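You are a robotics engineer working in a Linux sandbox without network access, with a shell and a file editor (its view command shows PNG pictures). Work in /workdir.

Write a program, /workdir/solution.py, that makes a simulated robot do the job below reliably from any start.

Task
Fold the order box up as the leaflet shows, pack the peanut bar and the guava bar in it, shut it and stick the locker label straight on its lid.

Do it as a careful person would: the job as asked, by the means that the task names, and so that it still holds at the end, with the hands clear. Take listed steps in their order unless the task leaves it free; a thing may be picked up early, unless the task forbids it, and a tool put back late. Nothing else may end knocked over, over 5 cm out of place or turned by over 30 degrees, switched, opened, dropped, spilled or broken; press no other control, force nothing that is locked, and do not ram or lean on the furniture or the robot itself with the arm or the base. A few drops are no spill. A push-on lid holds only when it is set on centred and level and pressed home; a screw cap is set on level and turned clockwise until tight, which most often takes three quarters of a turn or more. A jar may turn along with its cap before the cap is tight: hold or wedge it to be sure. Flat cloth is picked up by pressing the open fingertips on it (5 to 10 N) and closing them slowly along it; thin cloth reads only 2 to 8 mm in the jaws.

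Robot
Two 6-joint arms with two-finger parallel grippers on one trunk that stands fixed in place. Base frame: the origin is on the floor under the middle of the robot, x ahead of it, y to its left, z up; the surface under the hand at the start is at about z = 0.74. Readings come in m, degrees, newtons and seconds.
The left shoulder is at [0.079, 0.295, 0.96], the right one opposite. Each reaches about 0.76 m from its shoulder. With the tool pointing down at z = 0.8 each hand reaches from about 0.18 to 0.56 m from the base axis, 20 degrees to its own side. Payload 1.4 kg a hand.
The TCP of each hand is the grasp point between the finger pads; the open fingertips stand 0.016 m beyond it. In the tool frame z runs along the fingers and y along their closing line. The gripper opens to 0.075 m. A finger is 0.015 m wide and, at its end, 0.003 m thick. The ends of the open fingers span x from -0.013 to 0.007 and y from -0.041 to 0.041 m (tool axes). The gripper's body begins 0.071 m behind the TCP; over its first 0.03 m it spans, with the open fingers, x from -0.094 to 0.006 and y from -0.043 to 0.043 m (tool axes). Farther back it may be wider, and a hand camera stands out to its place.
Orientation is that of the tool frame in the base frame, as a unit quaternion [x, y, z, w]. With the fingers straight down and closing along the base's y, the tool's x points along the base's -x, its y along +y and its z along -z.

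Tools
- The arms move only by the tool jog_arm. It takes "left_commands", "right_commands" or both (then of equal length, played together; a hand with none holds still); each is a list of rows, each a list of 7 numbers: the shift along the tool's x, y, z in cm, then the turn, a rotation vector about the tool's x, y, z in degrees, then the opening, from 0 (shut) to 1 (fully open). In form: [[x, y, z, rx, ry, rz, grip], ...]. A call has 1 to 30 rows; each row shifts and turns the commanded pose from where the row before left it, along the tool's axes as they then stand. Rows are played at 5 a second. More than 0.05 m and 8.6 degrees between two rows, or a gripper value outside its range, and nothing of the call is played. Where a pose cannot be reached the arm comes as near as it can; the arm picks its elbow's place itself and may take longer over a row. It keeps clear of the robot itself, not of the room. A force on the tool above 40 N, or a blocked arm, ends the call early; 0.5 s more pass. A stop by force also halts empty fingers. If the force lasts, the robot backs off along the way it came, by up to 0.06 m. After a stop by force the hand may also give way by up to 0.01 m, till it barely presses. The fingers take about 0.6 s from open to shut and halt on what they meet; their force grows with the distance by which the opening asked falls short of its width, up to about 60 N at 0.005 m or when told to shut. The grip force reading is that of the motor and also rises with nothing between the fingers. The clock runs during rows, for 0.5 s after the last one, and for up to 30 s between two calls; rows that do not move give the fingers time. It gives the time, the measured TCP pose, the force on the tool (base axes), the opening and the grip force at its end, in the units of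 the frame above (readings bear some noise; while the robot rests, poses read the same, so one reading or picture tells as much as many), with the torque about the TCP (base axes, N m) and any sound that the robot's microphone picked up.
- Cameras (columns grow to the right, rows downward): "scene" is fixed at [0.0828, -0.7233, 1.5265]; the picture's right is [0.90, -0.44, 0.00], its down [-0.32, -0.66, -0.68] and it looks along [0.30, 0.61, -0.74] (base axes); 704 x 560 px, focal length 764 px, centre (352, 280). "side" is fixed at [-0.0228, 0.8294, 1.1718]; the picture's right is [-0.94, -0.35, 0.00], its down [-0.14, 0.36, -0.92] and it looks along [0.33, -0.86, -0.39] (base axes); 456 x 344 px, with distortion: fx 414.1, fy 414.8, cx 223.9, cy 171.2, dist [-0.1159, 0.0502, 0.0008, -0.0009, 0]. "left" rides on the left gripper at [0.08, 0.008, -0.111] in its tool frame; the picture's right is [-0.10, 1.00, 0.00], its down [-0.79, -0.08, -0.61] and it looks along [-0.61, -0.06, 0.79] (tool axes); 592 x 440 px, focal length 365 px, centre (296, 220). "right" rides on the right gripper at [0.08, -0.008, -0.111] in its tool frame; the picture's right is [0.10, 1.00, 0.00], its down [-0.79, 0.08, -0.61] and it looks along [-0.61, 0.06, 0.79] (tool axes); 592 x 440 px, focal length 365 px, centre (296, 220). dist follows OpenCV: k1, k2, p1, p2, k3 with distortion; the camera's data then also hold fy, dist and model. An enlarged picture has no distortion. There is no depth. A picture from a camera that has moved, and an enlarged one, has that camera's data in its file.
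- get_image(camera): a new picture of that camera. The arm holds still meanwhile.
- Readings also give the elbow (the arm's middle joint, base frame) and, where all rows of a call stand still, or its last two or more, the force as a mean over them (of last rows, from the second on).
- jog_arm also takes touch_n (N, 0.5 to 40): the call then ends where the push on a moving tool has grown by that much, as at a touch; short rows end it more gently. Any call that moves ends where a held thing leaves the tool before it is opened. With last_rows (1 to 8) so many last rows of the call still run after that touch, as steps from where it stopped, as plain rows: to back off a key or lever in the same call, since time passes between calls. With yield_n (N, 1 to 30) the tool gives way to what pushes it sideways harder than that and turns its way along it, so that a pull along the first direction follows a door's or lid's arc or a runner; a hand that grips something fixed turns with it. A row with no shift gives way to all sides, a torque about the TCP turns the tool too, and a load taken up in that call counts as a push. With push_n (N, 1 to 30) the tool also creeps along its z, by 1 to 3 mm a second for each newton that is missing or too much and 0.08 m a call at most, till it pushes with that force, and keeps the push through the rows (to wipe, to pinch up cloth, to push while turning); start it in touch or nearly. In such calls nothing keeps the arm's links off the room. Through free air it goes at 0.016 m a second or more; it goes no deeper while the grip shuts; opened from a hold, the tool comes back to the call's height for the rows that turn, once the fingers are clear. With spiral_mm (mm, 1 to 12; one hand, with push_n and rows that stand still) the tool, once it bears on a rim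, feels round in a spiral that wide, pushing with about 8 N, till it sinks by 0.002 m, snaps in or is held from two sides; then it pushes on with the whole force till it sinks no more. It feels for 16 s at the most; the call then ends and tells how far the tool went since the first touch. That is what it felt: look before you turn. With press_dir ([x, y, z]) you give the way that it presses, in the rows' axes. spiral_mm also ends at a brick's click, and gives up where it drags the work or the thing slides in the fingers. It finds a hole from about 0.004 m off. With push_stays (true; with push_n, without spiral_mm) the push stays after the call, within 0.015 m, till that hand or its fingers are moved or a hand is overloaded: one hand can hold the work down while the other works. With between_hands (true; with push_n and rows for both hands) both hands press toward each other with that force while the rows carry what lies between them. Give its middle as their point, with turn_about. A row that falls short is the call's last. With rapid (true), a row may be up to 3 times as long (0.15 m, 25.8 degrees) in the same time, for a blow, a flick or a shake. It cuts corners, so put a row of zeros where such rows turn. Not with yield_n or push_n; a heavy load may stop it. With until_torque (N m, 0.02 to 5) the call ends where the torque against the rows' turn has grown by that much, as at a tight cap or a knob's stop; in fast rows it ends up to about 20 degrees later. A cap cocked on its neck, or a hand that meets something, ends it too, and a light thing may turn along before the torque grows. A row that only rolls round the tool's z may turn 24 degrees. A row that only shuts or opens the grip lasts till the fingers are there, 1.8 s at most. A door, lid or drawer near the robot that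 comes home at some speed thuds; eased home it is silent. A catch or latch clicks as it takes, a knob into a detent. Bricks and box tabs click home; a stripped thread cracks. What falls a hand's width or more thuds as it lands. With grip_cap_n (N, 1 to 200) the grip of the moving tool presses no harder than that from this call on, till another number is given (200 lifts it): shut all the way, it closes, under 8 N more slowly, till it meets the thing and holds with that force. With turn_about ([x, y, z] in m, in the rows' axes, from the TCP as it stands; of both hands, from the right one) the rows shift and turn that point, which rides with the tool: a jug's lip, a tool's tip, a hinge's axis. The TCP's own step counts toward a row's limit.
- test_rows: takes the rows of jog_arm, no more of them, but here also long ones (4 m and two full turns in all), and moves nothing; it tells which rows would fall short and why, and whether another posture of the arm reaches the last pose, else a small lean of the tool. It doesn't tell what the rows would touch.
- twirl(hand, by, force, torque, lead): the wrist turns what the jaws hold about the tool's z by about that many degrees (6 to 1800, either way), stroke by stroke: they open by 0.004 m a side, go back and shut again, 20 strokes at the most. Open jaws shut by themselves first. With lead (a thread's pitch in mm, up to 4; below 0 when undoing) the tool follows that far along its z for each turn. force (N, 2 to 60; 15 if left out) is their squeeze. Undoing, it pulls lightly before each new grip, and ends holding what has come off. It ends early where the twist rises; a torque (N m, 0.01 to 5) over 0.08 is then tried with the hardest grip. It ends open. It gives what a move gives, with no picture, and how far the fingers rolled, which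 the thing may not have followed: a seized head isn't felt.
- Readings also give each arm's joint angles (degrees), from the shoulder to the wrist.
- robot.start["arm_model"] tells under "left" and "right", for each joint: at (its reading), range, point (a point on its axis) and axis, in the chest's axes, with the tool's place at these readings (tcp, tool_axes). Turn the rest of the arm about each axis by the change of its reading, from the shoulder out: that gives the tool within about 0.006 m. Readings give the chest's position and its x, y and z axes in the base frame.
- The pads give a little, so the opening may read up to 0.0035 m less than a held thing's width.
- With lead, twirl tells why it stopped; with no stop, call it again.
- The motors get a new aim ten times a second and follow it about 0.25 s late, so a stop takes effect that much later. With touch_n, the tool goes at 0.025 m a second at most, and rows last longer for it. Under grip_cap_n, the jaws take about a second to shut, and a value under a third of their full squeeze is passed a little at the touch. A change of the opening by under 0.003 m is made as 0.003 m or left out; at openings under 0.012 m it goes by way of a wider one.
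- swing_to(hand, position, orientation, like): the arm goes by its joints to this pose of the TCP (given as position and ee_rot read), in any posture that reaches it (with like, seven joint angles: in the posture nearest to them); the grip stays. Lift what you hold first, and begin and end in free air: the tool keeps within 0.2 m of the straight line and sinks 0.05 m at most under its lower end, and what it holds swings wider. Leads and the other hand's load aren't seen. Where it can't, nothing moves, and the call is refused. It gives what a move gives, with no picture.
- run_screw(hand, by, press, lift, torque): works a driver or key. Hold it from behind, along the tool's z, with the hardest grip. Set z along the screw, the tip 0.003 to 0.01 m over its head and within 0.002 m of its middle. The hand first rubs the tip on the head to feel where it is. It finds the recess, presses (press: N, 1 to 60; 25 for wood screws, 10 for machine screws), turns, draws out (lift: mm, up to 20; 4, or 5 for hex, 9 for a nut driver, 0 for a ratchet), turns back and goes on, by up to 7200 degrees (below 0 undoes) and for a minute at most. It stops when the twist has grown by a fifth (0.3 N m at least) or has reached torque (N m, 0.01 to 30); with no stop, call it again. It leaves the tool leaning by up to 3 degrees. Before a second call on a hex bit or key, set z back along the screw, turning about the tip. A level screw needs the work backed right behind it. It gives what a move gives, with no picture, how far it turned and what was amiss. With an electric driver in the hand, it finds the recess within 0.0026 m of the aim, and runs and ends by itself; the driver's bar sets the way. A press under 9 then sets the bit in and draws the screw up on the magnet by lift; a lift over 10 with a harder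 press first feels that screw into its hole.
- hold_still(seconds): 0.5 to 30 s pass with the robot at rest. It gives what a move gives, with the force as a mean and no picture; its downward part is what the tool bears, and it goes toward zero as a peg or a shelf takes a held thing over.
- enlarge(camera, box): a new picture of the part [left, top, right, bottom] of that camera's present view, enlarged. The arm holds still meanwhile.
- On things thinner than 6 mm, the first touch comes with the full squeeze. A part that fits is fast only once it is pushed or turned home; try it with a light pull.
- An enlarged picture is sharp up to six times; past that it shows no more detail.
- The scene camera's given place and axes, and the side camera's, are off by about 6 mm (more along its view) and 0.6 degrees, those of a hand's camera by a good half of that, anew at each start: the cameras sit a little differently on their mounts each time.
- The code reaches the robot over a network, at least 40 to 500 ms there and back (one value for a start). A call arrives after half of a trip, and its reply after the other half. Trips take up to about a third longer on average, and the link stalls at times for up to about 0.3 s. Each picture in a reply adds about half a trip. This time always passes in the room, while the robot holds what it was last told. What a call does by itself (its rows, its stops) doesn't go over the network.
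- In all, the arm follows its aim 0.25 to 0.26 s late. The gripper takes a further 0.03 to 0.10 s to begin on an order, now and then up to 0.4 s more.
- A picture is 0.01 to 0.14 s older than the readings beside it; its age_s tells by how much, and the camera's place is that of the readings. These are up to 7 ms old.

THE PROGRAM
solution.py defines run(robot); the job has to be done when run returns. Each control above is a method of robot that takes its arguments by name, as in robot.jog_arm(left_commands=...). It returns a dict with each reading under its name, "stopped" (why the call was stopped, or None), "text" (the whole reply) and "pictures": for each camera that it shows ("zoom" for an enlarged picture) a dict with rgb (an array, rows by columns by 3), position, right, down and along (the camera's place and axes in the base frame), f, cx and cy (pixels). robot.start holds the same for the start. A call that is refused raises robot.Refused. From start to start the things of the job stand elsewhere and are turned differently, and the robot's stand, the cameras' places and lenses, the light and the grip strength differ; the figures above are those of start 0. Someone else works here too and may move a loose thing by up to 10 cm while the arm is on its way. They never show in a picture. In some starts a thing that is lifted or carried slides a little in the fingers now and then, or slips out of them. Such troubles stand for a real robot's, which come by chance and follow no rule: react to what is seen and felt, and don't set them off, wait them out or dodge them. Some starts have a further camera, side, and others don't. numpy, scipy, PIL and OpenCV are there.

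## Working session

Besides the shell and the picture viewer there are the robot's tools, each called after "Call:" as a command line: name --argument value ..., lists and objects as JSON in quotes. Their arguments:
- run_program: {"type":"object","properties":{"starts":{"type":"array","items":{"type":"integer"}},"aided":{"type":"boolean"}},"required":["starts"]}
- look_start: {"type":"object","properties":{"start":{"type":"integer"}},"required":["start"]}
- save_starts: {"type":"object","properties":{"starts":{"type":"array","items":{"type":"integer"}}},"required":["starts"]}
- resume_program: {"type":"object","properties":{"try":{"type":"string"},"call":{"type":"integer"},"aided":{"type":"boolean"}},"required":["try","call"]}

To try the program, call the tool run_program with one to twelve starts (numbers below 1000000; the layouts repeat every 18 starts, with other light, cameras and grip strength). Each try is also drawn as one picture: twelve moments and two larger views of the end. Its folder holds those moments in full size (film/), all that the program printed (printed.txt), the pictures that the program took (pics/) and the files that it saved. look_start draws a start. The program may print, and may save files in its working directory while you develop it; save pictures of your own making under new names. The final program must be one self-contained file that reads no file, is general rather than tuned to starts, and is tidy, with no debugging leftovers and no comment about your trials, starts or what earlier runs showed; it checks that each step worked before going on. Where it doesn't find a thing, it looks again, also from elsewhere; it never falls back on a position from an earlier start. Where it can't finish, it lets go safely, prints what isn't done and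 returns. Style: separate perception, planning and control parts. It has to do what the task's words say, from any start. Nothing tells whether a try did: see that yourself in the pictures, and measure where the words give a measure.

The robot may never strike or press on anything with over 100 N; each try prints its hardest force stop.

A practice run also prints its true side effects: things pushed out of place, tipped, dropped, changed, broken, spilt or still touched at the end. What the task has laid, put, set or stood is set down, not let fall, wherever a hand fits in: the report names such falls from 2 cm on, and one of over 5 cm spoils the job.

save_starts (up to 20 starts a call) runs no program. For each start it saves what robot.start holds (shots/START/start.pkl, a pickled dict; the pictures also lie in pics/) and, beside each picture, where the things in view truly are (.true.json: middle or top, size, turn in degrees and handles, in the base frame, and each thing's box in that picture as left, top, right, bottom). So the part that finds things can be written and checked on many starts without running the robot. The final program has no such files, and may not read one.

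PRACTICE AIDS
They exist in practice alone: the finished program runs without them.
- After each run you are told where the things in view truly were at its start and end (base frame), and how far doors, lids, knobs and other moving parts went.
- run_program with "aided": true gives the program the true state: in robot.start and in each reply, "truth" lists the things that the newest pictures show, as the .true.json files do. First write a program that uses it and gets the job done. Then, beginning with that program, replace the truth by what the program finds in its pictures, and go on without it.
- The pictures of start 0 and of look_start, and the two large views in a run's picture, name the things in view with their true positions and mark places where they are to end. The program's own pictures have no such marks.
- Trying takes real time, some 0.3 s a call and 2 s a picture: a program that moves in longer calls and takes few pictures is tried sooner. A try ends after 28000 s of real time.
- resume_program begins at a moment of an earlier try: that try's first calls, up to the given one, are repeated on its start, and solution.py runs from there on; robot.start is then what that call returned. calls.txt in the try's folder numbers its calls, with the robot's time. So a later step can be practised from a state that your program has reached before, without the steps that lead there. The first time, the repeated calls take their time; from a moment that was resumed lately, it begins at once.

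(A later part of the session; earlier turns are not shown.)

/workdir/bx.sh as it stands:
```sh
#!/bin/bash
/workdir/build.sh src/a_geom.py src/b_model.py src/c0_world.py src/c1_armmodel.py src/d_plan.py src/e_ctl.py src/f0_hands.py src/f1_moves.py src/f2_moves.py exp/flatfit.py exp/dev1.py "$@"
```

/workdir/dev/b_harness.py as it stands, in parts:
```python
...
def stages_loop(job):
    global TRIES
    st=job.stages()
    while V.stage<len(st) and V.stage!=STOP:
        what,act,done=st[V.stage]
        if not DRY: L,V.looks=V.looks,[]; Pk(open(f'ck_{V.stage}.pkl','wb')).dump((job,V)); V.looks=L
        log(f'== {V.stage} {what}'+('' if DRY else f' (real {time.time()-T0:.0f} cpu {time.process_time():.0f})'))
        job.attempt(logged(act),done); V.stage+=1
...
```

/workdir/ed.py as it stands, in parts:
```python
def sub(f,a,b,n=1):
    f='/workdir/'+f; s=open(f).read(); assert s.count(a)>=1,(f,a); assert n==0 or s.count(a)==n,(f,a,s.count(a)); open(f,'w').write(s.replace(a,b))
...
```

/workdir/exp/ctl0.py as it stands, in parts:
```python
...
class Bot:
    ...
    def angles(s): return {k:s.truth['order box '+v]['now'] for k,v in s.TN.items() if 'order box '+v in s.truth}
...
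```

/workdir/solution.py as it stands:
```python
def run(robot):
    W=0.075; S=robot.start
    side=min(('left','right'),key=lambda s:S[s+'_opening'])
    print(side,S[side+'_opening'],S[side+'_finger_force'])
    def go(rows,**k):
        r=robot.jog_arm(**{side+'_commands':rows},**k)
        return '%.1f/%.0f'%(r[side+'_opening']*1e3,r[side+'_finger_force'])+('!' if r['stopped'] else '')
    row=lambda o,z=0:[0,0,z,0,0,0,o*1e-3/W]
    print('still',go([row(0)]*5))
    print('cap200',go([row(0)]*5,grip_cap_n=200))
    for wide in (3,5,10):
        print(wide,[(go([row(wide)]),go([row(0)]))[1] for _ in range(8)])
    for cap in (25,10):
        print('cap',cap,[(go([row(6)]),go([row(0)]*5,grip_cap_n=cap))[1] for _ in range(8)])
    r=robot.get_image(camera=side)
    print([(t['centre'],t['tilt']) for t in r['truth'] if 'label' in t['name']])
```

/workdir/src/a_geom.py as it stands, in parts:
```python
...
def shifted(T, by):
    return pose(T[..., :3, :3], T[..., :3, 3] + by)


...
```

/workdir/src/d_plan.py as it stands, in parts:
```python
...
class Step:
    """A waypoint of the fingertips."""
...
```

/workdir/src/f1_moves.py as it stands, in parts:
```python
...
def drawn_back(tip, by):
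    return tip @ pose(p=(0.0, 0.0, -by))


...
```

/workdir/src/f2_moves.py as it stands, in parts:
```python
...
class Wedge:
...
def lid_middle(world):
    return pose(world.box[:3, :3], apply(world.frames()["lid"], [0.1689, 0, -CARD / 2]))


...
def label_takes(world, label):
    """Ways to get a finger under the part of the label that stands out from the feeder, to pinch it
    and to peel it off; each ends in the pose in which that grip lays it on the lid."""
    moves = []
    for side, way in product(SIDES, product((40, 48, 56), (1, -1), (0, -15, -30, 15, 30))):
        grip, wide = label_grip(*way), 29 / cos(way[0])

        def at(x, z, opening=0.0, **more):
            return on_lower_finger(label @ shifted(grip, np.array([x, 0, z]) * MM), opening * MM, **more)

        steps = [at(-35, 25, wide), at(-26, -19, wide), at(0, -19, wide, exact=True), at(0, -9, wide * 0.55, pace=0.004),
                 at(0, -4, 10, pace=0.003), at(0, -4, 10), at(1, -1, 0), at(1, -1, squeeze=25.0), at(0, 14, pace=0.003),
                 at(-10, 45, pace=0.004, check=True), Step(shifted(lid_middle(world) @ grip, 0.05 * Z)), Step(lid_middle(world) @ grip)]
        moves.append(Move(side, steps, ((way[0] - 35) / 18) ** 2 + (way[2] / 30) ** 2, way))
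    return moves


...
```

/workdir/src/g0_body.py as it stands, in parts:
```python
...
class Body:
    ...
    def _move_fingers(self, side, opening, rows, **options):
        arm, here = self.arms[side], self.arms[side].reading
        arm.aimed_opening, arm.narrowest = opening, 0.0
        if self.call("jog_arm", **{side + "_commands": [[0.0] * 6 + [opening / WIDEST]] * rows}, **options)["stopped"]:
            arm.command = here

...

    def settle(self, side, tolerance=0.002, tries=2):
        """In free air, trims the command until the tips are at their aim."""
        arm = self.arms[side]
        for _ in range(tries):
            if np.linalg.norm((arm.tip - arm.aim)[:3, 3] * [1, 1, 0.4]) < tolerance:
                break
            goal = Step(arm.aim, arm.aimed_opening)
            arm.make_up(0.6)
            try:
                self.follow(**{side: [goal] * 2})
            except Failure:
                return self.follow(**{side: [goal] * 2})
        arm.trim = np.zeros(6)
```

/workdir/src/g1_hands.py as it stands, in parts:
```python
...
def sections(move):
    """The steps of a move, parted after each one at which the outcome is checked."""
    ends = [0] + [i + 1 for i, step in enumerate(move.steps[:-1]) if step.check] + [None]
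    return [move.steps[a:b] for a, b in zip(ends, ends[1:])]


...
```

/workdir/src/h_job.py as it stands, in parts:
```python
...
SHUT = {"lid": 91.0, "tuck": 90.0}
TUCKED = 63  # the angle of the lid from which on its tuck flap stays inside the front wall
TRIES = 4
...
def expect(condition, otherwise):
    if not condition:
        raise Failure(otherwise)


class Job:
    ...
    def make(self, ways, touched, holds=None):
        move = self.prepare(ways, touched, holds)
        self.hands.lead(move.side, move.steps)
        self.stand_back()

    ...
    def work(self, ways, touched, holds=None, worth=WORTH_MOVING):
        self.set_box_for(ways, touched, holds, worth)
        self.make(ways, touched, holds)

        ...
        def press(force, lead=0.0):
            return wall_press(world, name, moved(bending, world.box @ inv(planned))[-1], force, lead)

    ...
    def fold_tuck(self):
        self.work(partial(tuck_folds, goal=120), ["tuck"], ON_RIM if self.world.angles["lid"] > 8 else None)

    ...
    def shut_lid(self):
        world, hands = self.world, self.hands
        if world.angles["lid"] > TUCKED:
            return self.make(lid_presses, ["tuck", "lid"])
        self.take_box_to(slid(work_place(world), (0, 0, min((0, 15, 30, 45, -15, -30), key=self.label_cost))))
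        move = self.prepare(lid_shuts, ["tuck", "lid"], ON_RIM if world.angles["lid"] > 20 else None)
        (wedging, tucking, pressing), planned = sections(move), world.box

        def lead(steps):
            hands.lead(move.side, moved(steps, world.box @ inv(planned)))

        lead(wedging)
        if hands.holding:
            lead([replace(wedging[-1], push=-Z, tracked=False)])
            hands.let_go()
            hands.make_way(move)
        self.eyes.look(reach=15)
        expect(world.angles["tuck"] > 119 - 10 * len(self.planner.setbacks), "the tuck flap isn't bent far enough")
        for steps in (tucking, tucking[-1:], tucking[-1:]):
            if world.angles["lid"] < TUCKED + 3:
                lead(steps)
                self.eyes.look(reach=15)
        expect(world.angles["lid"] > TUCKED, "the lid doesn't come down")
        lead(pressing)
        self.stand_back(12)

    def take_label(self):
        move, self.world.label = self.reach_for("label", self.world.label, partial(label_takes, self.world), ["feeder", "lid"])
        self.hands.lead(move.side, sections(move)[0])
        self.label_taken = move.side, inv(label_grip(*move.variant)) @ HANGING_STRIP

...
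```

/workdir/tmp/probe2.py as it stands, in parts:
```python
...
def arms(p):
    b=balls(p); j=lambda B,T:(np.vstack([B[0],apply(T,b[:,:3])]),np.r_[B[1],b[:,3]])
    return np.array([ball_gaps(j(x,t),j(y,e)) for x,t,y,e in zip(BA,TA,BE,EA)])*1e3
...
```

Call:
resume_program --try "132_start216" --call 699 --aided true

```text
start 216: the program ran to its end; ended at 1547 s after 83 calls; force stops 0; side effects: ob label is still touched; picture: runs/135_start216/film.png
truly, at the start (base frame, m): order box middle [0.346, 0.008, 0.741], turned -71.0 degrees; peanut bar middle [0.411, 0.255, 0.748], turned 12.0 degrees; order box inside top [0.35, 0.01, 0.743], turned -71.0 degrees; guava bar middle [0.297, 0.344, 0.748], turned -157.0 degrees; locker label middle [0.268, -0.398, 0.815], turned -74.0 degrees; order box left wall top middle [0.296, 0.155, 0.741], turned to 0.0 degrees (shut 90.0, open 0.0); order box left inner wall middle [0.286, 0.185, 0.741], turned to 0.0 degrees (shut 90.0, open 0.0); order box left outer wall middle [0.306, 0.124, 0.741], turned to -0.0 degrees (shut 90.0, open 0.0); order box front wall middle [0.265, -0.019, 0.741], turned to 0.0 degrees (shut 90.0, open 0.0); order box left front ear middle [0.229, 0.09, 0.741], turned to -0.0 degrees (shut 90.0, open 0.0); order box right front ear middle [0.303, -0.127, 0.741], turned to -0.0 degrees (shut 90.0, open 0.0); order box left back ear middle [0.389, 0.144, 0.741], turned to 0.0 degrees (shut 90.0, open 0.0); order box right outer wall middle [0.386, -0.107, 0.741], turned to -0.0 degrees (shut 90.0, open 0.0); order box right wall top middle [0.396, -0.138, 0.741], turned to 0.0 degrees (shut 90.0, open 0.0); order box left lid wing middle [0.474, 0.161,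 0.741], turned to 0.0 degrees (shut 90.0, open 0.0); order box back wall middle [0.427, 0.036, 0.741], turned to -0.0 degrees (shut 90.0, open 0.0)
truly, at the end (base frame, m): order box middle [0.381, 0.027, 0.741], turned -76.0 degrees; peanut bar middle [0.385, -0.006, 0.751], turned 104.0 degrees; order box inside top [0.385, 0.028, 0.743], turned -76.0 degrees; guava bar middle [0.373, 0.06, 0.751], turned -75.0 degrees; locker label middle [0.259, -0.41, 0.817], turned -76.0 degrees; label feeder middle [0.326, -0.382, 0.777], turned -74.0 degrees; order box left wall top middle [0.359, 0.114, 0.8], turned to 89.9 degrees (shut 90.0, open 0.0); order box left outer wall middle [0.358, 0.117, 0.771], turned to 89.5 degrees (shut 90.0, open 0.0); order box left back ear middle [0.389, 0.122, 0.769], turned to 89.5 degrees (shut 90.0, open 0.0); order box left inner wall middle [0.36, 0.11, 0.771], turned to 89.4 degrees (shut 90.0, open 0.0); order box left front ear middle [0.328, 0.106, 0.77], turned to 89.5 degrees (shut 90.0, open 0.0); order box left lid wing middle [0.362, 0.104, 0.776], turned to 96.6 degrees (shut 90.0, open 0.0); order box lid middle [0.381, 0.027, 0.797], turned to 91.1 degrees (shut 90.0, open 0.0); order box back wall middle [0.435, 0.04, 0.771], turned to 91.3 degrees (shut 90.0, open 0.0); order box tuck flap middle [0.329, 0.013, 0.769], turned to 88.5 degrees (shut 90.0, open 0.0); order box front wall middle [0.326, 0.013, 0.77], turned to 89.1 degrees (shut 90.0, open 0.0)
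truly, parts that move: order box left wall top turns from 90 (shut) to 0 (open) degrees: 0 at the start, -0.2 to 95 on the way, 89.9 at the end; order box left inner wall turns from 90 (shut) to 0 (open) degrees: 0 at the start, 0 to 100.7 on the way, 89.4 at the end; order box left outer wall turns from 90 (shut) to 0 (open) degrees: -0 at the start, -0 to 90.6 on the way, 89.5 at the end; order box front wall turns from 90 (shut) to 0 (open) degrees: 0 at the start, 0 to 149.6 on the way, 89.1 at the end; order box left front ear turns from 90 (shut) to 0 (open) degrees: -0 at the start, -39.8 to 158.3 on the way, 89.5 at the end; order box right front ear turns from 90 (shut) to 0 (open) degrees: -0 at the start, -39.8 to 155.9 on the way, 89.5 at the end; order box left back ear turns from 90 (shut) to 0 (open) degrees: 0 at the start, -27.8 to 161.9 on the way, 89.5 at the end; order box right outer wall turns from 90 (shut) to 0 (open) degrees: -0 at the start, -0 to 90.5 on the way, 89.5 at the end
right 0.0009 0.7
still 0.9/0
cap200 0.9/1
3 ['0.3/59', '0.3/60', '0.3/60', '0.3/60', '0.3/60', '0.3/60', '0.3/60', '0.3/60']
5 ['0.3/60', '0.3/60', '0.3/60', '0.3/60', '0.3/60', '0.3/60', '0.3/60', '0.3/60']
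10 ['0.3/58', '0.3/59', '0.3/58', '0.3/59', '0.3/59', '0.3/58', '0.3/59', '0.3/59']
cap 25 ['0.3/21', '0.3/17', '0.3/17', '0.3/17', '0.3/16', '0.3/17', '0.3/17', '0.3/17']
cap 10 ['0.3/16', '0.3/16', '0.3/17', '0.3/16', '0.3/17', '0.3/16', '0.3/16', '0.3/16']
[([0.259, -0.41, 0.817], 3), ([0.326, -0.382, 0.777], 0)]
```

```bash
cd /workdir; cp solution_good4.py solution.py; for r in 112 119 124; do python3 sm.py $r 16 16 | cut -c1-330; done
```

```text
S116: **13@540 the tabs didn't click into their slots; [16]; #636 tuck_folds R c0.2; regain right 9,1,6; front=88?; box 379,40,-1.5 lid=-1? tuck=71?; DONE; FINAL label -0,2,57 yaw -2 tilt 2 lw=95 lt=87 rw=95; 1668s real 2640 cpu 97 pics 384
S118: [16]; #627 tuck_folds R c0.6; regain right 9,-2,-12; front=87?; box 373,106,-0.1 front=90 back=91? tuck=38; #653 tuck_folds R c0.2; back=89? tuck=68; DONE; FINAL label 2,-1,57 yaw -2 tilt 2 lw=96; 1468s real 2374 cpu 82 pics 386
S120: **1@85 the finger slipped off the front edge; **1@103 out of the arm's reach; [16]; #660 tuck_folds L c0.3; front=87?; tuck=65?; DONE; FINAL label -1,-3,57 yaw 1 tilt 2 lw=97 rw=94; 1790s real 2814 cpu 100 pics 382
S126: [16]; #651 tuck_folds L c0.5 margin7; front=88?; box 378,31,-0.7 tuck=70; DONE; FINAL label 3,-1,57 yaw 0 tilt 2 rw=95; 1482s real 2472 cpu 102 pics 456
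S127: [16]; #750 tuck_folds R c0.6; regain right 2,-2,-10; box 386,106,-0.8 tuck=51; #777 tuck_folds R c0.1; tuck=65; DONE; FINAL label -1,-1,57 yaw 0 tilt 2 lw=96; 1496s real 2528 cpu 102 pics 511
S128: **1@72 the peanut bar slipped out of the fingers; **14@657 the peanut bar slipped out of the fingers; **14@726 the peanut bar isn't seen; **14@794 the peanut bar isn't seen; **14@794 EXC; 1242s real 1877 cpu 98 pics 390
S129: [16]; #712 tuck_folds R c0.4; regain right 10,1,-9; box 376,78,-0.5 tuck=67?; DONE; FINAL label -4,2,57 yaw -0 tilt 2 lw=96; 1535s real 2489 cpu 93 pics 460
S131: **14@562 the peanut bar isn't in the fingers; [16]; #616 tuck_folds R c0.3; regain right 8,-3,-8; box 387,67,0.6 front=87? tuck=70; **19@734 the tuck flap isn't bent far enough; DONE; FINAL label -1,2,57 yaw -2 tilt 2 lw=94; 1298s real 2179 cpu 87 pics 373
S133: [16]; #667 tuck_folds L c0.3; front=87?; box 383,40,-2.7 lid=-1? tuck=56?; #688 tuck_folds L c0.1; front=89; front=87? tuck=70?; DONE; FINAL label -1,0,57 yaw 1 tilt 2 lw=96 rw=97; 1880s real 2827 cpu 86 pics 404
S137: [16]; #598 tuck_folds R c0.6; regain right -1,-4,-15; box 404,103,3.5 tuck=74; DONE; FINAL label 2,-0,57 yaw 0 tilt 2 lw=97; 1344s real 2306 cpu 89 pics 363
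S140: [16]; #561 tuck_folds L c0.3; box 382,33,-1.1; lid=-1? tuck=71?; DONE; FINAL label -2,2,57 yaw 2 tilt 2 rw=96; 1306s real 2186 cpu 66 pics 339
S142: **2@160 no arm reaches there; **2@164 no arm reaches there; **2@168 no arm reaches there; **2@168 EXC; 305s real 562 cpu 61 pics 94
S150: **13@551 a move stopped in row 13 (right hand): limit at 42 N ; [16]; #646 tuck_folds R c0.3; regain right 1,-0,-18; front=88?; front=89 tuck=66; DONE; FINAL label -2,0,57 yaw 2 tilt 2 lw=94; 1427s real 2166 cpu 106 pics 385
S154: [16]; #609 tuck_folds R c0.6; regain right 6,0,-12; front=88? tuck=68; DONE; FINAL label 1,1,57 yaw -0 tilt 2 lw=96; 1461s real 2265 cpu 88 pics 383
S155: **13@503 a move stopped in row 8 (right hand): limit at 40 N ; [16]; #604 tuck_folds R c0.6 margin7; regain right -1,-2,-6; box 379,105,-0.9 front=99?; regain right 5,0,4; box 376,101,0.3 front=89(!100) tuck=37; front=89(!99); #630 tuck_folds R c0.1; front=89(!99) back=91; box 374,100,0.9 front=89(!97) back=89? tuck=76; DO
S156: **1@98 the finger slipped off the front edge; **1@125 the finger slipped off the front edge; **1@152 the finger slipped off the front edge; **1@152 EXC; 237s real 345 cpu 44 pics 87
S157: **1@89 the guava bar isn't in the fingers; **1@109 the guava bar isn't in the fingers; **1@127 the guava bar isn't in the fingers; **1@127 EXC; 226s real 310 cpu 56 pics 59
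S158: [16]; #637 tuck_folds L c0.2; box 387,35,-1.5 tuck=54?; #661 tuck_folds L c0.1; tuck=70?; DONE; FINAL label -1,-0,57 yaw 1 tilt 2 lw=96 rw=97; 1452s real 2207 cpu 85 pics 456
S159: **13@565 a move stopped in row 13 (right hand): limit at 44 N ; **15@632 the guava bar isn't in the fingers; **15@651 the guava bar isn't in the fingers; **15@670 the guava bar isn't in the fingers; **15@670 EXC; 983s real 1392 cpu 74 pics 327
S161: **1@69 the guava bar isn't in the fingers; **13@634 a move stopped in row 13 (right hand): limit at 81 N ; [16]; #732 tuck_folds R c0.6; regain right -2,2,-19; box 390,99,1.3 tuck=66; DONE; FINAL label 4,-1,57 yaw 0 tilt 2 lw=95 lt=87; 1550s real 2338 cpu 111 pics 480
S162: **13@489 a move stopped in row 13 (right hand): limit at 80 N ; [16]; #576 tuck_folds L c0.4; tuck=65?; DONE; FINAL label 2,-1,57 yaw 0 tilt 2 rw=97; 1384s real 2079 cpu 95 pics 349
S163: **12@477 a move stopped in row 13 (left hand): limit at 49 N ; [16]; #660 tuck_folds R c0.6; front=87?; box 381,109,-0.8 front=89 back=92? tuck=38; #682 tuck_folds R c0.1; back=89? tuck=67; DONE; FINAL label -2,-1,57 yaw -1 tilt 2 lw=96; 1452s real 2212 cpu 91 pics 404
S164: [16]; #669 tuck_folds L c0.4 margin8; box 379,63,0.3 tuck=70; **19@789 the tuck flap isn't bent far enough; DONE; FINAL label -3,2,57 yaw -1 tilt 2 lw=96; 1570s real 2321 cpu 89 pics 400
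S170: **12@456 a move stopped in row 13 (left hand): limit at 54 N ; [16]; #645 tuck_folds R c0.2; front=87?; tuck=63?; DONE; FINAL label 5,-0,57 yaw -1 tilt 2 lw=94 lt=87 li=93; 1294s real 1970 cpu 76 pics 374
S156: **1@97 the finger slipped off the front edge; [16]; #730 tuck_folds L c0.4; lid=-1? tuck=68?; DONE; FINAL label -1,-1,57 yaw -1 tilt 2 lw=94 lt=87 rw=94; 1304s real 2031 cpu 81 pics 473
S157: [16]; #665 tuck_folds L c0.4 margin8; box 386,35,-0.2; box 392,36,-1.1 front=87? tuck=49?; #691 tuck_folds L c0.1; front=89; front=88? tuck=68?; DONE; FINAL label -1,1,57 yaw 0 tilt 2 lw=96 rw=96; 1447s real 2122 cpu 85 pics 468
S159: [16]; #642 tuck_folds R c0.2; front=87?; lid=-2? tuck=68; DONE; FINAL label 1,0,57 yaw 1 tilt 2 lw=96 rw=96; 1224s real 1822 cpu 72 pics 424
S165: [16]; #611 tuck_folds R c0.3; front=87?; tuck=71; DONE; FINAL label 5,0,57 yaw 1 tilt 2 lw=97; 1560s real 2265 cpu 71 pics 362
S166: [16]; #700 tuck_folds L c0.3; box 389,50,-0.4 E-1.7,-1.8,0.4 front=89? tuck=66; DONE; FINAL label 0,1,57 yaw -1 tilt 2 lw=96 rw=95; 1559s real 2265 cpu 91 pics 459
S167: [16]; #666 tuck_folds R c0.5 margin7; regain right 3,0,-9; front=87?; tuck=74; DONE; FINAL label 2,-1,57 yaw 0 tilt 2 lw=96; 1367s real 2067 cpu 79 pics 439
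S168: [16]; #740 tuck_folds R c0.3; regain right 2,1,-12; regain right 3,-1,7; box 390,83,0.6 front=88? tuck=68; DONE; FINAL label -1,-1,57 yaw 2 tilt 2 lw=96 lt=87; 1432s real 2160 cpu 103 pics 484
S169: **1@66 the peanut bar isn't in the fingers; [16]; #739 tuck_folds L c0.3; tuck=67?; DONE; FINAL label -1,1,57 yaw -3 tilt 2 lw=95 rw=96; 1335s real 2011 cpu 96 pics 467
S171: **14@624 the peanut bar isn't in the fingers; [16]; #679 tuck_folds R c0.3; box 389,30,-3.4 tuck=67?; DONE; FINAL label -5,-2,57 yaw 3 tilt 2 rw=96; 1272s real 2037 cpu 88 pics 445
S172: [16]; #644 tuck_folds R c0.6; box 393,104,4.1 tuck=74; DONE; FINAL label 2,3,57 yaw -2 tilt 2 lw=95; 1630s real 2390 cpu 76 pics 372
S174: **1@98 the finger slipped off the front edge; [16]; #709 tuck_folds L c0.4 margin8; tuck=67?; DONE; FINAL label -2,-0,57 yaw 1 tilt 2 lw=94 rw=96; 1499s real 2246 cpu 80 pics 466
S178: [16]; #745 tuck_folds R c0.2; regain right -2,-1,-7; box 384,37,1.4 tuck=71?; **19@895 the tuck flap isn't bent far enough; DONE; FINAL label 4,2,57 yaw 0 tilt 2 lw=99; 1854s real 2620 cpu 131 pics 492
```

```bash
cd /workdir && python3 - <<'E'
from ed import *
sub('src/h_job.py','''TUCKED = 63  #''','''HOOKED = 48  # the angle of the tuck flap from which on a finger gets a purchase on its outside
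TUCKED = 63  #''')
sub('src/h_job.py','''            return self.make(lid_presses, ["tuck", "lid"])
''','''            return self.make(lid_presses, ["tuck", "lid"])
        if world.angles["tuck"] < HOOKED:
            self.fold_tuck()
''')
sub('src/h_job.py','''        (wedging, tucking, pressing), planned = sections(move), world.box
''','''        expect(world.angles["tuck"] >= HOOKED, "the tuck flap has sprung back")
        (wedging, tucking, pressing), planned = sections(move), world.box
''')
sub('src/h_job.py','''        self.hands.lead(move.side, sections(move)[0])
        self.label_taken''','''        taking = sections(move)[0]
        self.hands.lead(move.side, taking[:-2])
        self.hands.body.pinch_firmly(move.side)
        self.hands.lead(move.side, taking[-2:])
        self.label_taken''')
sub('src/f2_moves.py',''' at(1, -1, 0), at(1, -1, squeeze=25.0), at(0, 14, pace=0.003),
                 at(-10, 45, pace=0.004, check=True), Step(shifted(lid_middle(world) @ grip, 0.05 * Z)), Step(lid_middle(world) @ grip)]''',''' at(1, -1), at(0, 14, pace=0.003), at(-10, 45, pace=0.004, check=True),
                 Step(shifted(lid_middle(world) @ grip, 0.05 * Z)), Step(lid_middle(world) @ grip)]''')
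sub('src/g0_body.py','''    def settle(self''','''    def pinch_firmly(self, side):
        """Shuts the fingers anew on a thin sheet if they have halted on it before they press."""
        for _ in range(3):
            if self.arms[side].grip < 20:
                self._move_fingers(side, 0.003, 1)
                self._move_fingers(side, 0.0, 1)

    def settle(self''')
E
diff -r src src_good4; cat ed.py build.sh; cat dryall.sh; cat > exp/e83.py <<'E'
_tuck_folds=tuck_folds
def weak_tuck_folds(world,goal):
    out=[]
    for m in _tuck_folds(world,goal):
        steps=[s for s in m.steps[:-6] if not s.angles or s.angles.get('tuck',0)<=61]
        last=steps[-1]
        steps+=[Step(last.tip,0.0,angles=last.angles),Step(last.tip,0.04,angles=last.angles),Step(last.tip,0.04,angles=last.angles),Step(drawn_back(last.tip,0.05),0.04,angles=last.angles)]
        out.append(replace(m,steps=steps))
    return out
def main(job):
    global STOP
    STOP=16; stages_loop(job)
    log('== 16 SABOTAGED tuck'); job.planner.setbacks=[]
    job.work(partial(weak_tuck_folds,goal=120),['tuck'],None)
    V.stage=17; STOP=19; stages_loop(job)
    if V.key%2 and not DRY:
        log('  PRETEND tuck 65 from %.0f'%job.world.angles['tuck']); job.world.angles['tuck']=65.
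    STOP=None; stages_loop(job)
E
sed -i 's/; \$1"$/; $1" $2/' tr.sh; cat tr.sh; ./tr.sh "" exp/e83.py
```

```text
diff -r src/f2_moves.py src_good4/f2_moves.py
184,185c184,185
<                  at(0, -4, 10, pace=0.003), at(0, -4, 10), at(1, -1), at(0, 14, pace=0.003), at(-10, 45, pace=0.004, check=True),
<                  Step(shifted(lid_middle(world) @ grip, 0.05 * Z)), Step(lid_middle(world) @ grip)]
---
>                  at(0, -4, 10, pace=0.003), at(0, -4, 10), at(1, -1, 0), at(1, -1, squeeze=25.0), at(0, 14, pace=0.003),
>                  at(-10, 45, pace=0.004, check=True), Step(shifted(lid_middle(world) @ grip, 0.05 * Z)), Step(lid_middle(world) @ grip)]
diff -r src/g0_body.py src_good4/g0_body.py
197,203d196
<     def pinch_firmly(self, side):
<         """Shuts the fingers anew on a thin sheet if they have halted on it before they press."""
<         for _ in range(3):
<             if self.arms[side].grip < 20:
<                 self._move_fingers(side, 0.003, 1)
<                 self._move_fingers(side, 0.0, 1)
< 
diff -r src/h_job.py src_good4/h_job.py
21d20
< HOOKED = 48  # the angle of the tuck flap from which on a finger gets a purchase on its outside
366,367d364
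<         if world.angles["tuck"] < HOOKED:
<             self.fold_tuck()
370d366
<         expect(world.angles["tuck"] >= HOOKED, "the tuck flap has sprung back")
393,396c389
<         taking = sections(move)[0]
<         self.hands.lead(move.side, taking[:-2])
<         self.hands.body.pinch_firmly(move.side)
<         self.hands.lead(move.side, taking[-2:])
---
>         self.hands.lead(move.side, sections(move)[0])
def sub(f,a,b,n=1):
    f='/workdir/'+f; s=open(f).read(); assert s.count(a)>=1,(f,a); assert n==0 or s.count(a)==n,(f,a,s.count(a)); open(f,'w').write(s.replace(a,b))
def cut(f,a,b,new):
    """replace from the start of a up to (not including) b; b=None: to the end"""
    f='/workdir/'+f; s=open(f).read(); assert s.count(a)==1,(f,a,s.count(a)); i=s.index(a); j=len(s) if b is None else s.index(b,i+1); open(f,'w').write(s[:i]+new+s[j:])
#!/bin/bash
# usage: build.sh file1 file2 ...  -> solution.py
cd /workdir; for f in "$@"; do cat $f; echo; echo; done > solution.py; python3 -m py_compile solution.py
cd /workdir; export MALLOC_MMAP_THRESHOLD_=1000000000 MALLOC_TRIM_THRESHOLD_=1000000000 OMP_NUM_THREADS=1 OPENBLAS_NUM_THREADS=1; (python3 off.py tmp/dryall.py ${1:-0 1 2 3 4 5 6 7 8} > tmp/d1.txt &  python3 off.py tmp/dryall.py ${2:-9 10 11 12 13 14 15 16 17} > tmp/d2.txt; wait); cat tmp/d1.txt tmp/d2.txt
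./bd.sh "TRIES=3; TRACE={4:'lbe back',5:'lfe front',12:'lo lt li',13:'ro rt ri',16:'tuck lid',17:'lw lid',18:'rw lid',19:'lid tuck'}; $1" $2
```

```bash
cd /workdir && cat src/c0_world.py | sed -n 1,77p; sed -n 1,110p src/g2_eyes.py
```

```text
# ----------------------------------------------------------------------------------------------
# The work place
# ----------------------------------------------------------------------------------------------

BARS = ("peanut bar", "guava bar")
BAR = np.array([0.085, 0.052, 0.017])
FEEDER = np.array([0.143, 0.12, 0.075])  # with the label that stands out from it
LEAFLET_LEAN = 25
SHELF_FRONT, SHELF_TOP = 0.15, 0.894  # both arms stand on this shelf


class Failure(Exception):
    """A step that didn't work or can't be made."""


class FellShort(Failure):
    """A move that the robot cut short to keep clear of itself."""


@dataclass
class Block:
    frame: np.ndarray
    half: np.ndarray
    berth: float = 0.025  # the room that an arm should leave to it
    weight: float = 4.0

    def gaps(self, balls):
        local = np.abs(apply(inv(self.frame).astype(np.float32), balls[0])) - np.float32(self.half)
        x, y, z = np.moveaxis(local, -1, 0)
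        outside = np.sqrt(np.maximum(x, 0) ** 2 + np.maximum(y, 0) ** 2 + np.maximum(z, 0) ** 2)
        return outside + np.minimum(np.maximum(np.maximum(x, y), z), 0) - balls[1]


class World:
    """What is known of the work place."""

    crease_strength = 0.9  # N m for each metre of crease

    def __init__(self):
        self.box = None
        self.angles = dict.fromkeys(PANELS, 0.0)
        self.worked = {}  # the creases that have been bent since they were last seen, with the range of that
        self.fast = set()  # and those that can't move any more
        self.bars = {}  # the poses of those that aren't packed
        self.carried = None
        self.label = None  # its pose on the feeder, with x toward the feeder
        self.leaflet = None
        self.table_edge = None

    def blocks(self):
        """The things that stand in an arm's way, apart from the box."""
        blocks = {name: Block(bar, BAR / 2, 0.012, 2.0) for name, bar in self.bars.items() if name != self.carried}
        if self.label is not None:
            blocks["feeder"] = Block(self.label @ pose(p=(0.048, 0, -FEEDER[2] / 2)), FEEDER / 2)
        if self.leaflet is not None:
            blocks["leaflet"] = Block(self.leaflet @ pose(rot(Y, LEAFLET_LEAN)) @ pose(p=(0.05, 0, 0.15)), np.array([0.05, 0.215, 0.16]))
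        return blocks

    def bend(self, angles):
        for name, angle in angles.items():
            passed = [angle, self.angles[name], *self.worked.get(name, ())]
            self.angles[name], self.worked[name] = angle, (min(passed), max(passed))

    @property
    def is_flat(self):
        return not self.worked and not any(self.angles.values())

    @property
    def levelled(self):
        """The creases that move when the bottom is pressed down; the weight of the lid may have tipped it up."""
        return {"bottom": 0.0, "back": self.angles["back"] + self.angles["bottom"]} if self.angles["bottom"] > 4 else {}

    def frames(self, **moved):
        return panel_frames({**self.angles, **moved}, self.box)

    def corners(self):
        return np.vstack([apply(frame, PANELS[name].outline) for name, frame in self.frames().items()])
def around(points, margin):
    return (np.reshape(points, (-1, 1, 3)) + margin * np.vstack([np.eye(3), -np.eye(3)])).reshape(-1, 3)


# Heading, lean and height of the left hand in the shots from which its arm is measured
SHOTS = [(-20, (10, 5), 0.17), (-90, (0, 0), 0.08), (-90, (-20, 25), 0.04), (-50, (20, 0), 0.03), (0, (-25, 0), 0.05),
         (10, (0, 35), 0.04), (60, (15, 20), 0.08), (80, (-10, 10), 0.03)]
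SEARCHED = [np.array([x, y, TABLE]) for y in (0.35, 0.52, 0.1, -0.15, -0.35) for x in (0.35, 0.52)]


class Eyes:
    """Takes pictures and keeps what is known of the work place up to date."""

    def __init__(self, hands):
        self.hands, self.body, self.world = hands, hands.body, hands.world
        self.first = self.body.robot.start["pictures"]
        self.fixed = {camera: np.eye(4) for camera in ("scene", "side") if camera in self.first}  # how each is misplaced
        self.white = {}

    def place(self, camera):
        if camera in SIDES:
            return self.body.arms[camera].tip @ self.body.arms[camera].model.mount
        return self.fixed[camera] @ camera_pose(self.first[camera])

    def view(self, camera, points=None):
        """A new view, enlarged to what it shows of these points."""
        first, size = self.first[camera], np.array(self.first[camera]["rgb"].shape[1::-1])
        low, high = 0 * size, size
        if points is not None:
            seen = apply(inv(self.place(camera)), points)
            pixels = np.clip([first["cx"], first["cy"]] + first["f"] * seen[:, :2] / np.maximum(seen[:, 2:], 0.001), 0, size)
            if np.ptp(pixels, axis=0).min() > 15:
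                low, high = pixels.min(axis=0), pixels.max(axis=0)
        picture = self.body.call("enlarge", camera=camera, box=[int(a) for a in (*low, *high)])["pictures"]["zoom"]
        if camera not in self.white:
            self.white[camera] = table_colour(picture)
        robot = np.vstack([np.column_stack(arm_balls(arm.chain, arm.true_joints, arm.opening)) for arm in self.body.arms.values()])
        return View(picture, self.place(camera), self.white[camera], (1.2, 0.4) if camera in SIDES else (0.2, 0.02), robot)

    def find_blank(self):
        """Finds the flat blank, and from it how the fixed cameras sit."""
        world = self.world
        for cameras in (["scene"], list(self.first)):
            views = [self.view(camera, around(WORK_AREA, 0.15)) for camera in cameras]
            fit = Fit(views[:1], search_box(views, world.angles, np.arange(-180, 180, 6)), world.angles)
            count, share = fit.refine((25, 16, 12, 8, 5, 3), 30, {}).support()
            if count > 80 and share > 0.45:
                break
        else:
            raise Failure("the flat box isn't seen")
        world.box = fit.box
        for camera in list(self.fixed):
            fit = self._shot(self.view(camera, around(world.corners(), 0.03)), (7, 0.7))
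            if fit:
                self.fixed[camera] = fit.views[0].place @ inv(camera_pose(self.first[camera]))
            elif camera != "scene":
                del self.fixed[camera]

    def _shot(self, view, doubt):
        """The fit of a camera's place to the flat blank; None if too little of that is seen."""
        view.doubt = doubt
        aligned = copy(view)
        aligned.place = align_to_blank(view, self.world.box)
        fits = [Fit([start], self.world.box, self.world.angles).refine((30, 22, 16, 11, 7, 5, 3, 2, 1.5, 1.5), 0.001, {})
                for start in (view, aligned)]
        fit = max(fits, key=lambda fit: np.prod(fit.support()))
        count, share = fit.support()
        return fit if count > 45 and share > 0.6 else None

    def measure_arms(self):
        """Learns the arms' errors from shots of the flat blank that each hand takes."""
        hands, world, shots = self.hands, self.world, {}
        for side in SIDES * 3:
            if side not in shots:
                taken = [shot for way in SHOTS for shot in self._take_shot(side, *way)]
                hands.park(side)
                if self.look(list(self.fixed)) < 0.0015 and len(taken) >= 5:
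                    shots[side] = taken
        if len(shots) < 2:
            raise Failure("the hands' cameras don't show the flat box")
        shift = calibrate({side: arm.model for side, arm in hands.arms.items()}, shots, world.box)
        self.fixed = {camera: shift @ misplacement for camera, misplacement in self.fixed.items()}
        world.box = shift @ world.box
        for arm in hands.arms.values():
            arm.aim, arm.aimed_q = arm.tip, arm.q.copy()
        hands.park(*SIDES)

    def _take_shot(self, side, heading, lean, height):
        arm, mirror, moves = self.body.arms[side], SIGN[side], []
        for ahead, aside, less in product((-0.05, -0.02, 0.01, 0.04), (0.0, 0.04, 0.08, 0.12), (0, 10, 25)):
            R = hand(mirror * (heading - less * np.sign(heading)), (lean[0], mirror * lean[1]))
            tip = pose(R, (self.world.box @ BLANK_MIDDLE)[:3, 3] + [ahead, mirror * aside, height])
            moves.append(Move(side, [Step(tip, WIDEST)], 3 * ahead - 5 * aside + less / 30))
        try:
            self.hands.travel(side, self.hands.planner.best(moves, ()).steps[0].tip, WIDEST)
        except Failure:
            return []
        fit = self._shot(self.view(side), (12, 4))
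        return [(arm.q.copy(), arm.slip.copy(), fit)] if fit else []

    def survey(self):
        """Finds all that lies and stands round the box."""
        world = self.world
        views = [self.view(camera) for camera in ("scene", *SIDES)]
        world.table_edge = max(find_table_edge(view) for view in views)
        merit, foot = find_leaflet(views)
        if merit < 0.55:
            views += map(self.view, self._from_above([np.array([0.66, y, TABLE + 0.07]) for y in (0.15, -0.1)]))
            merit, foot = find_leaflet(views)
        world.leaflet = foot if merit > 0.35 else None
```

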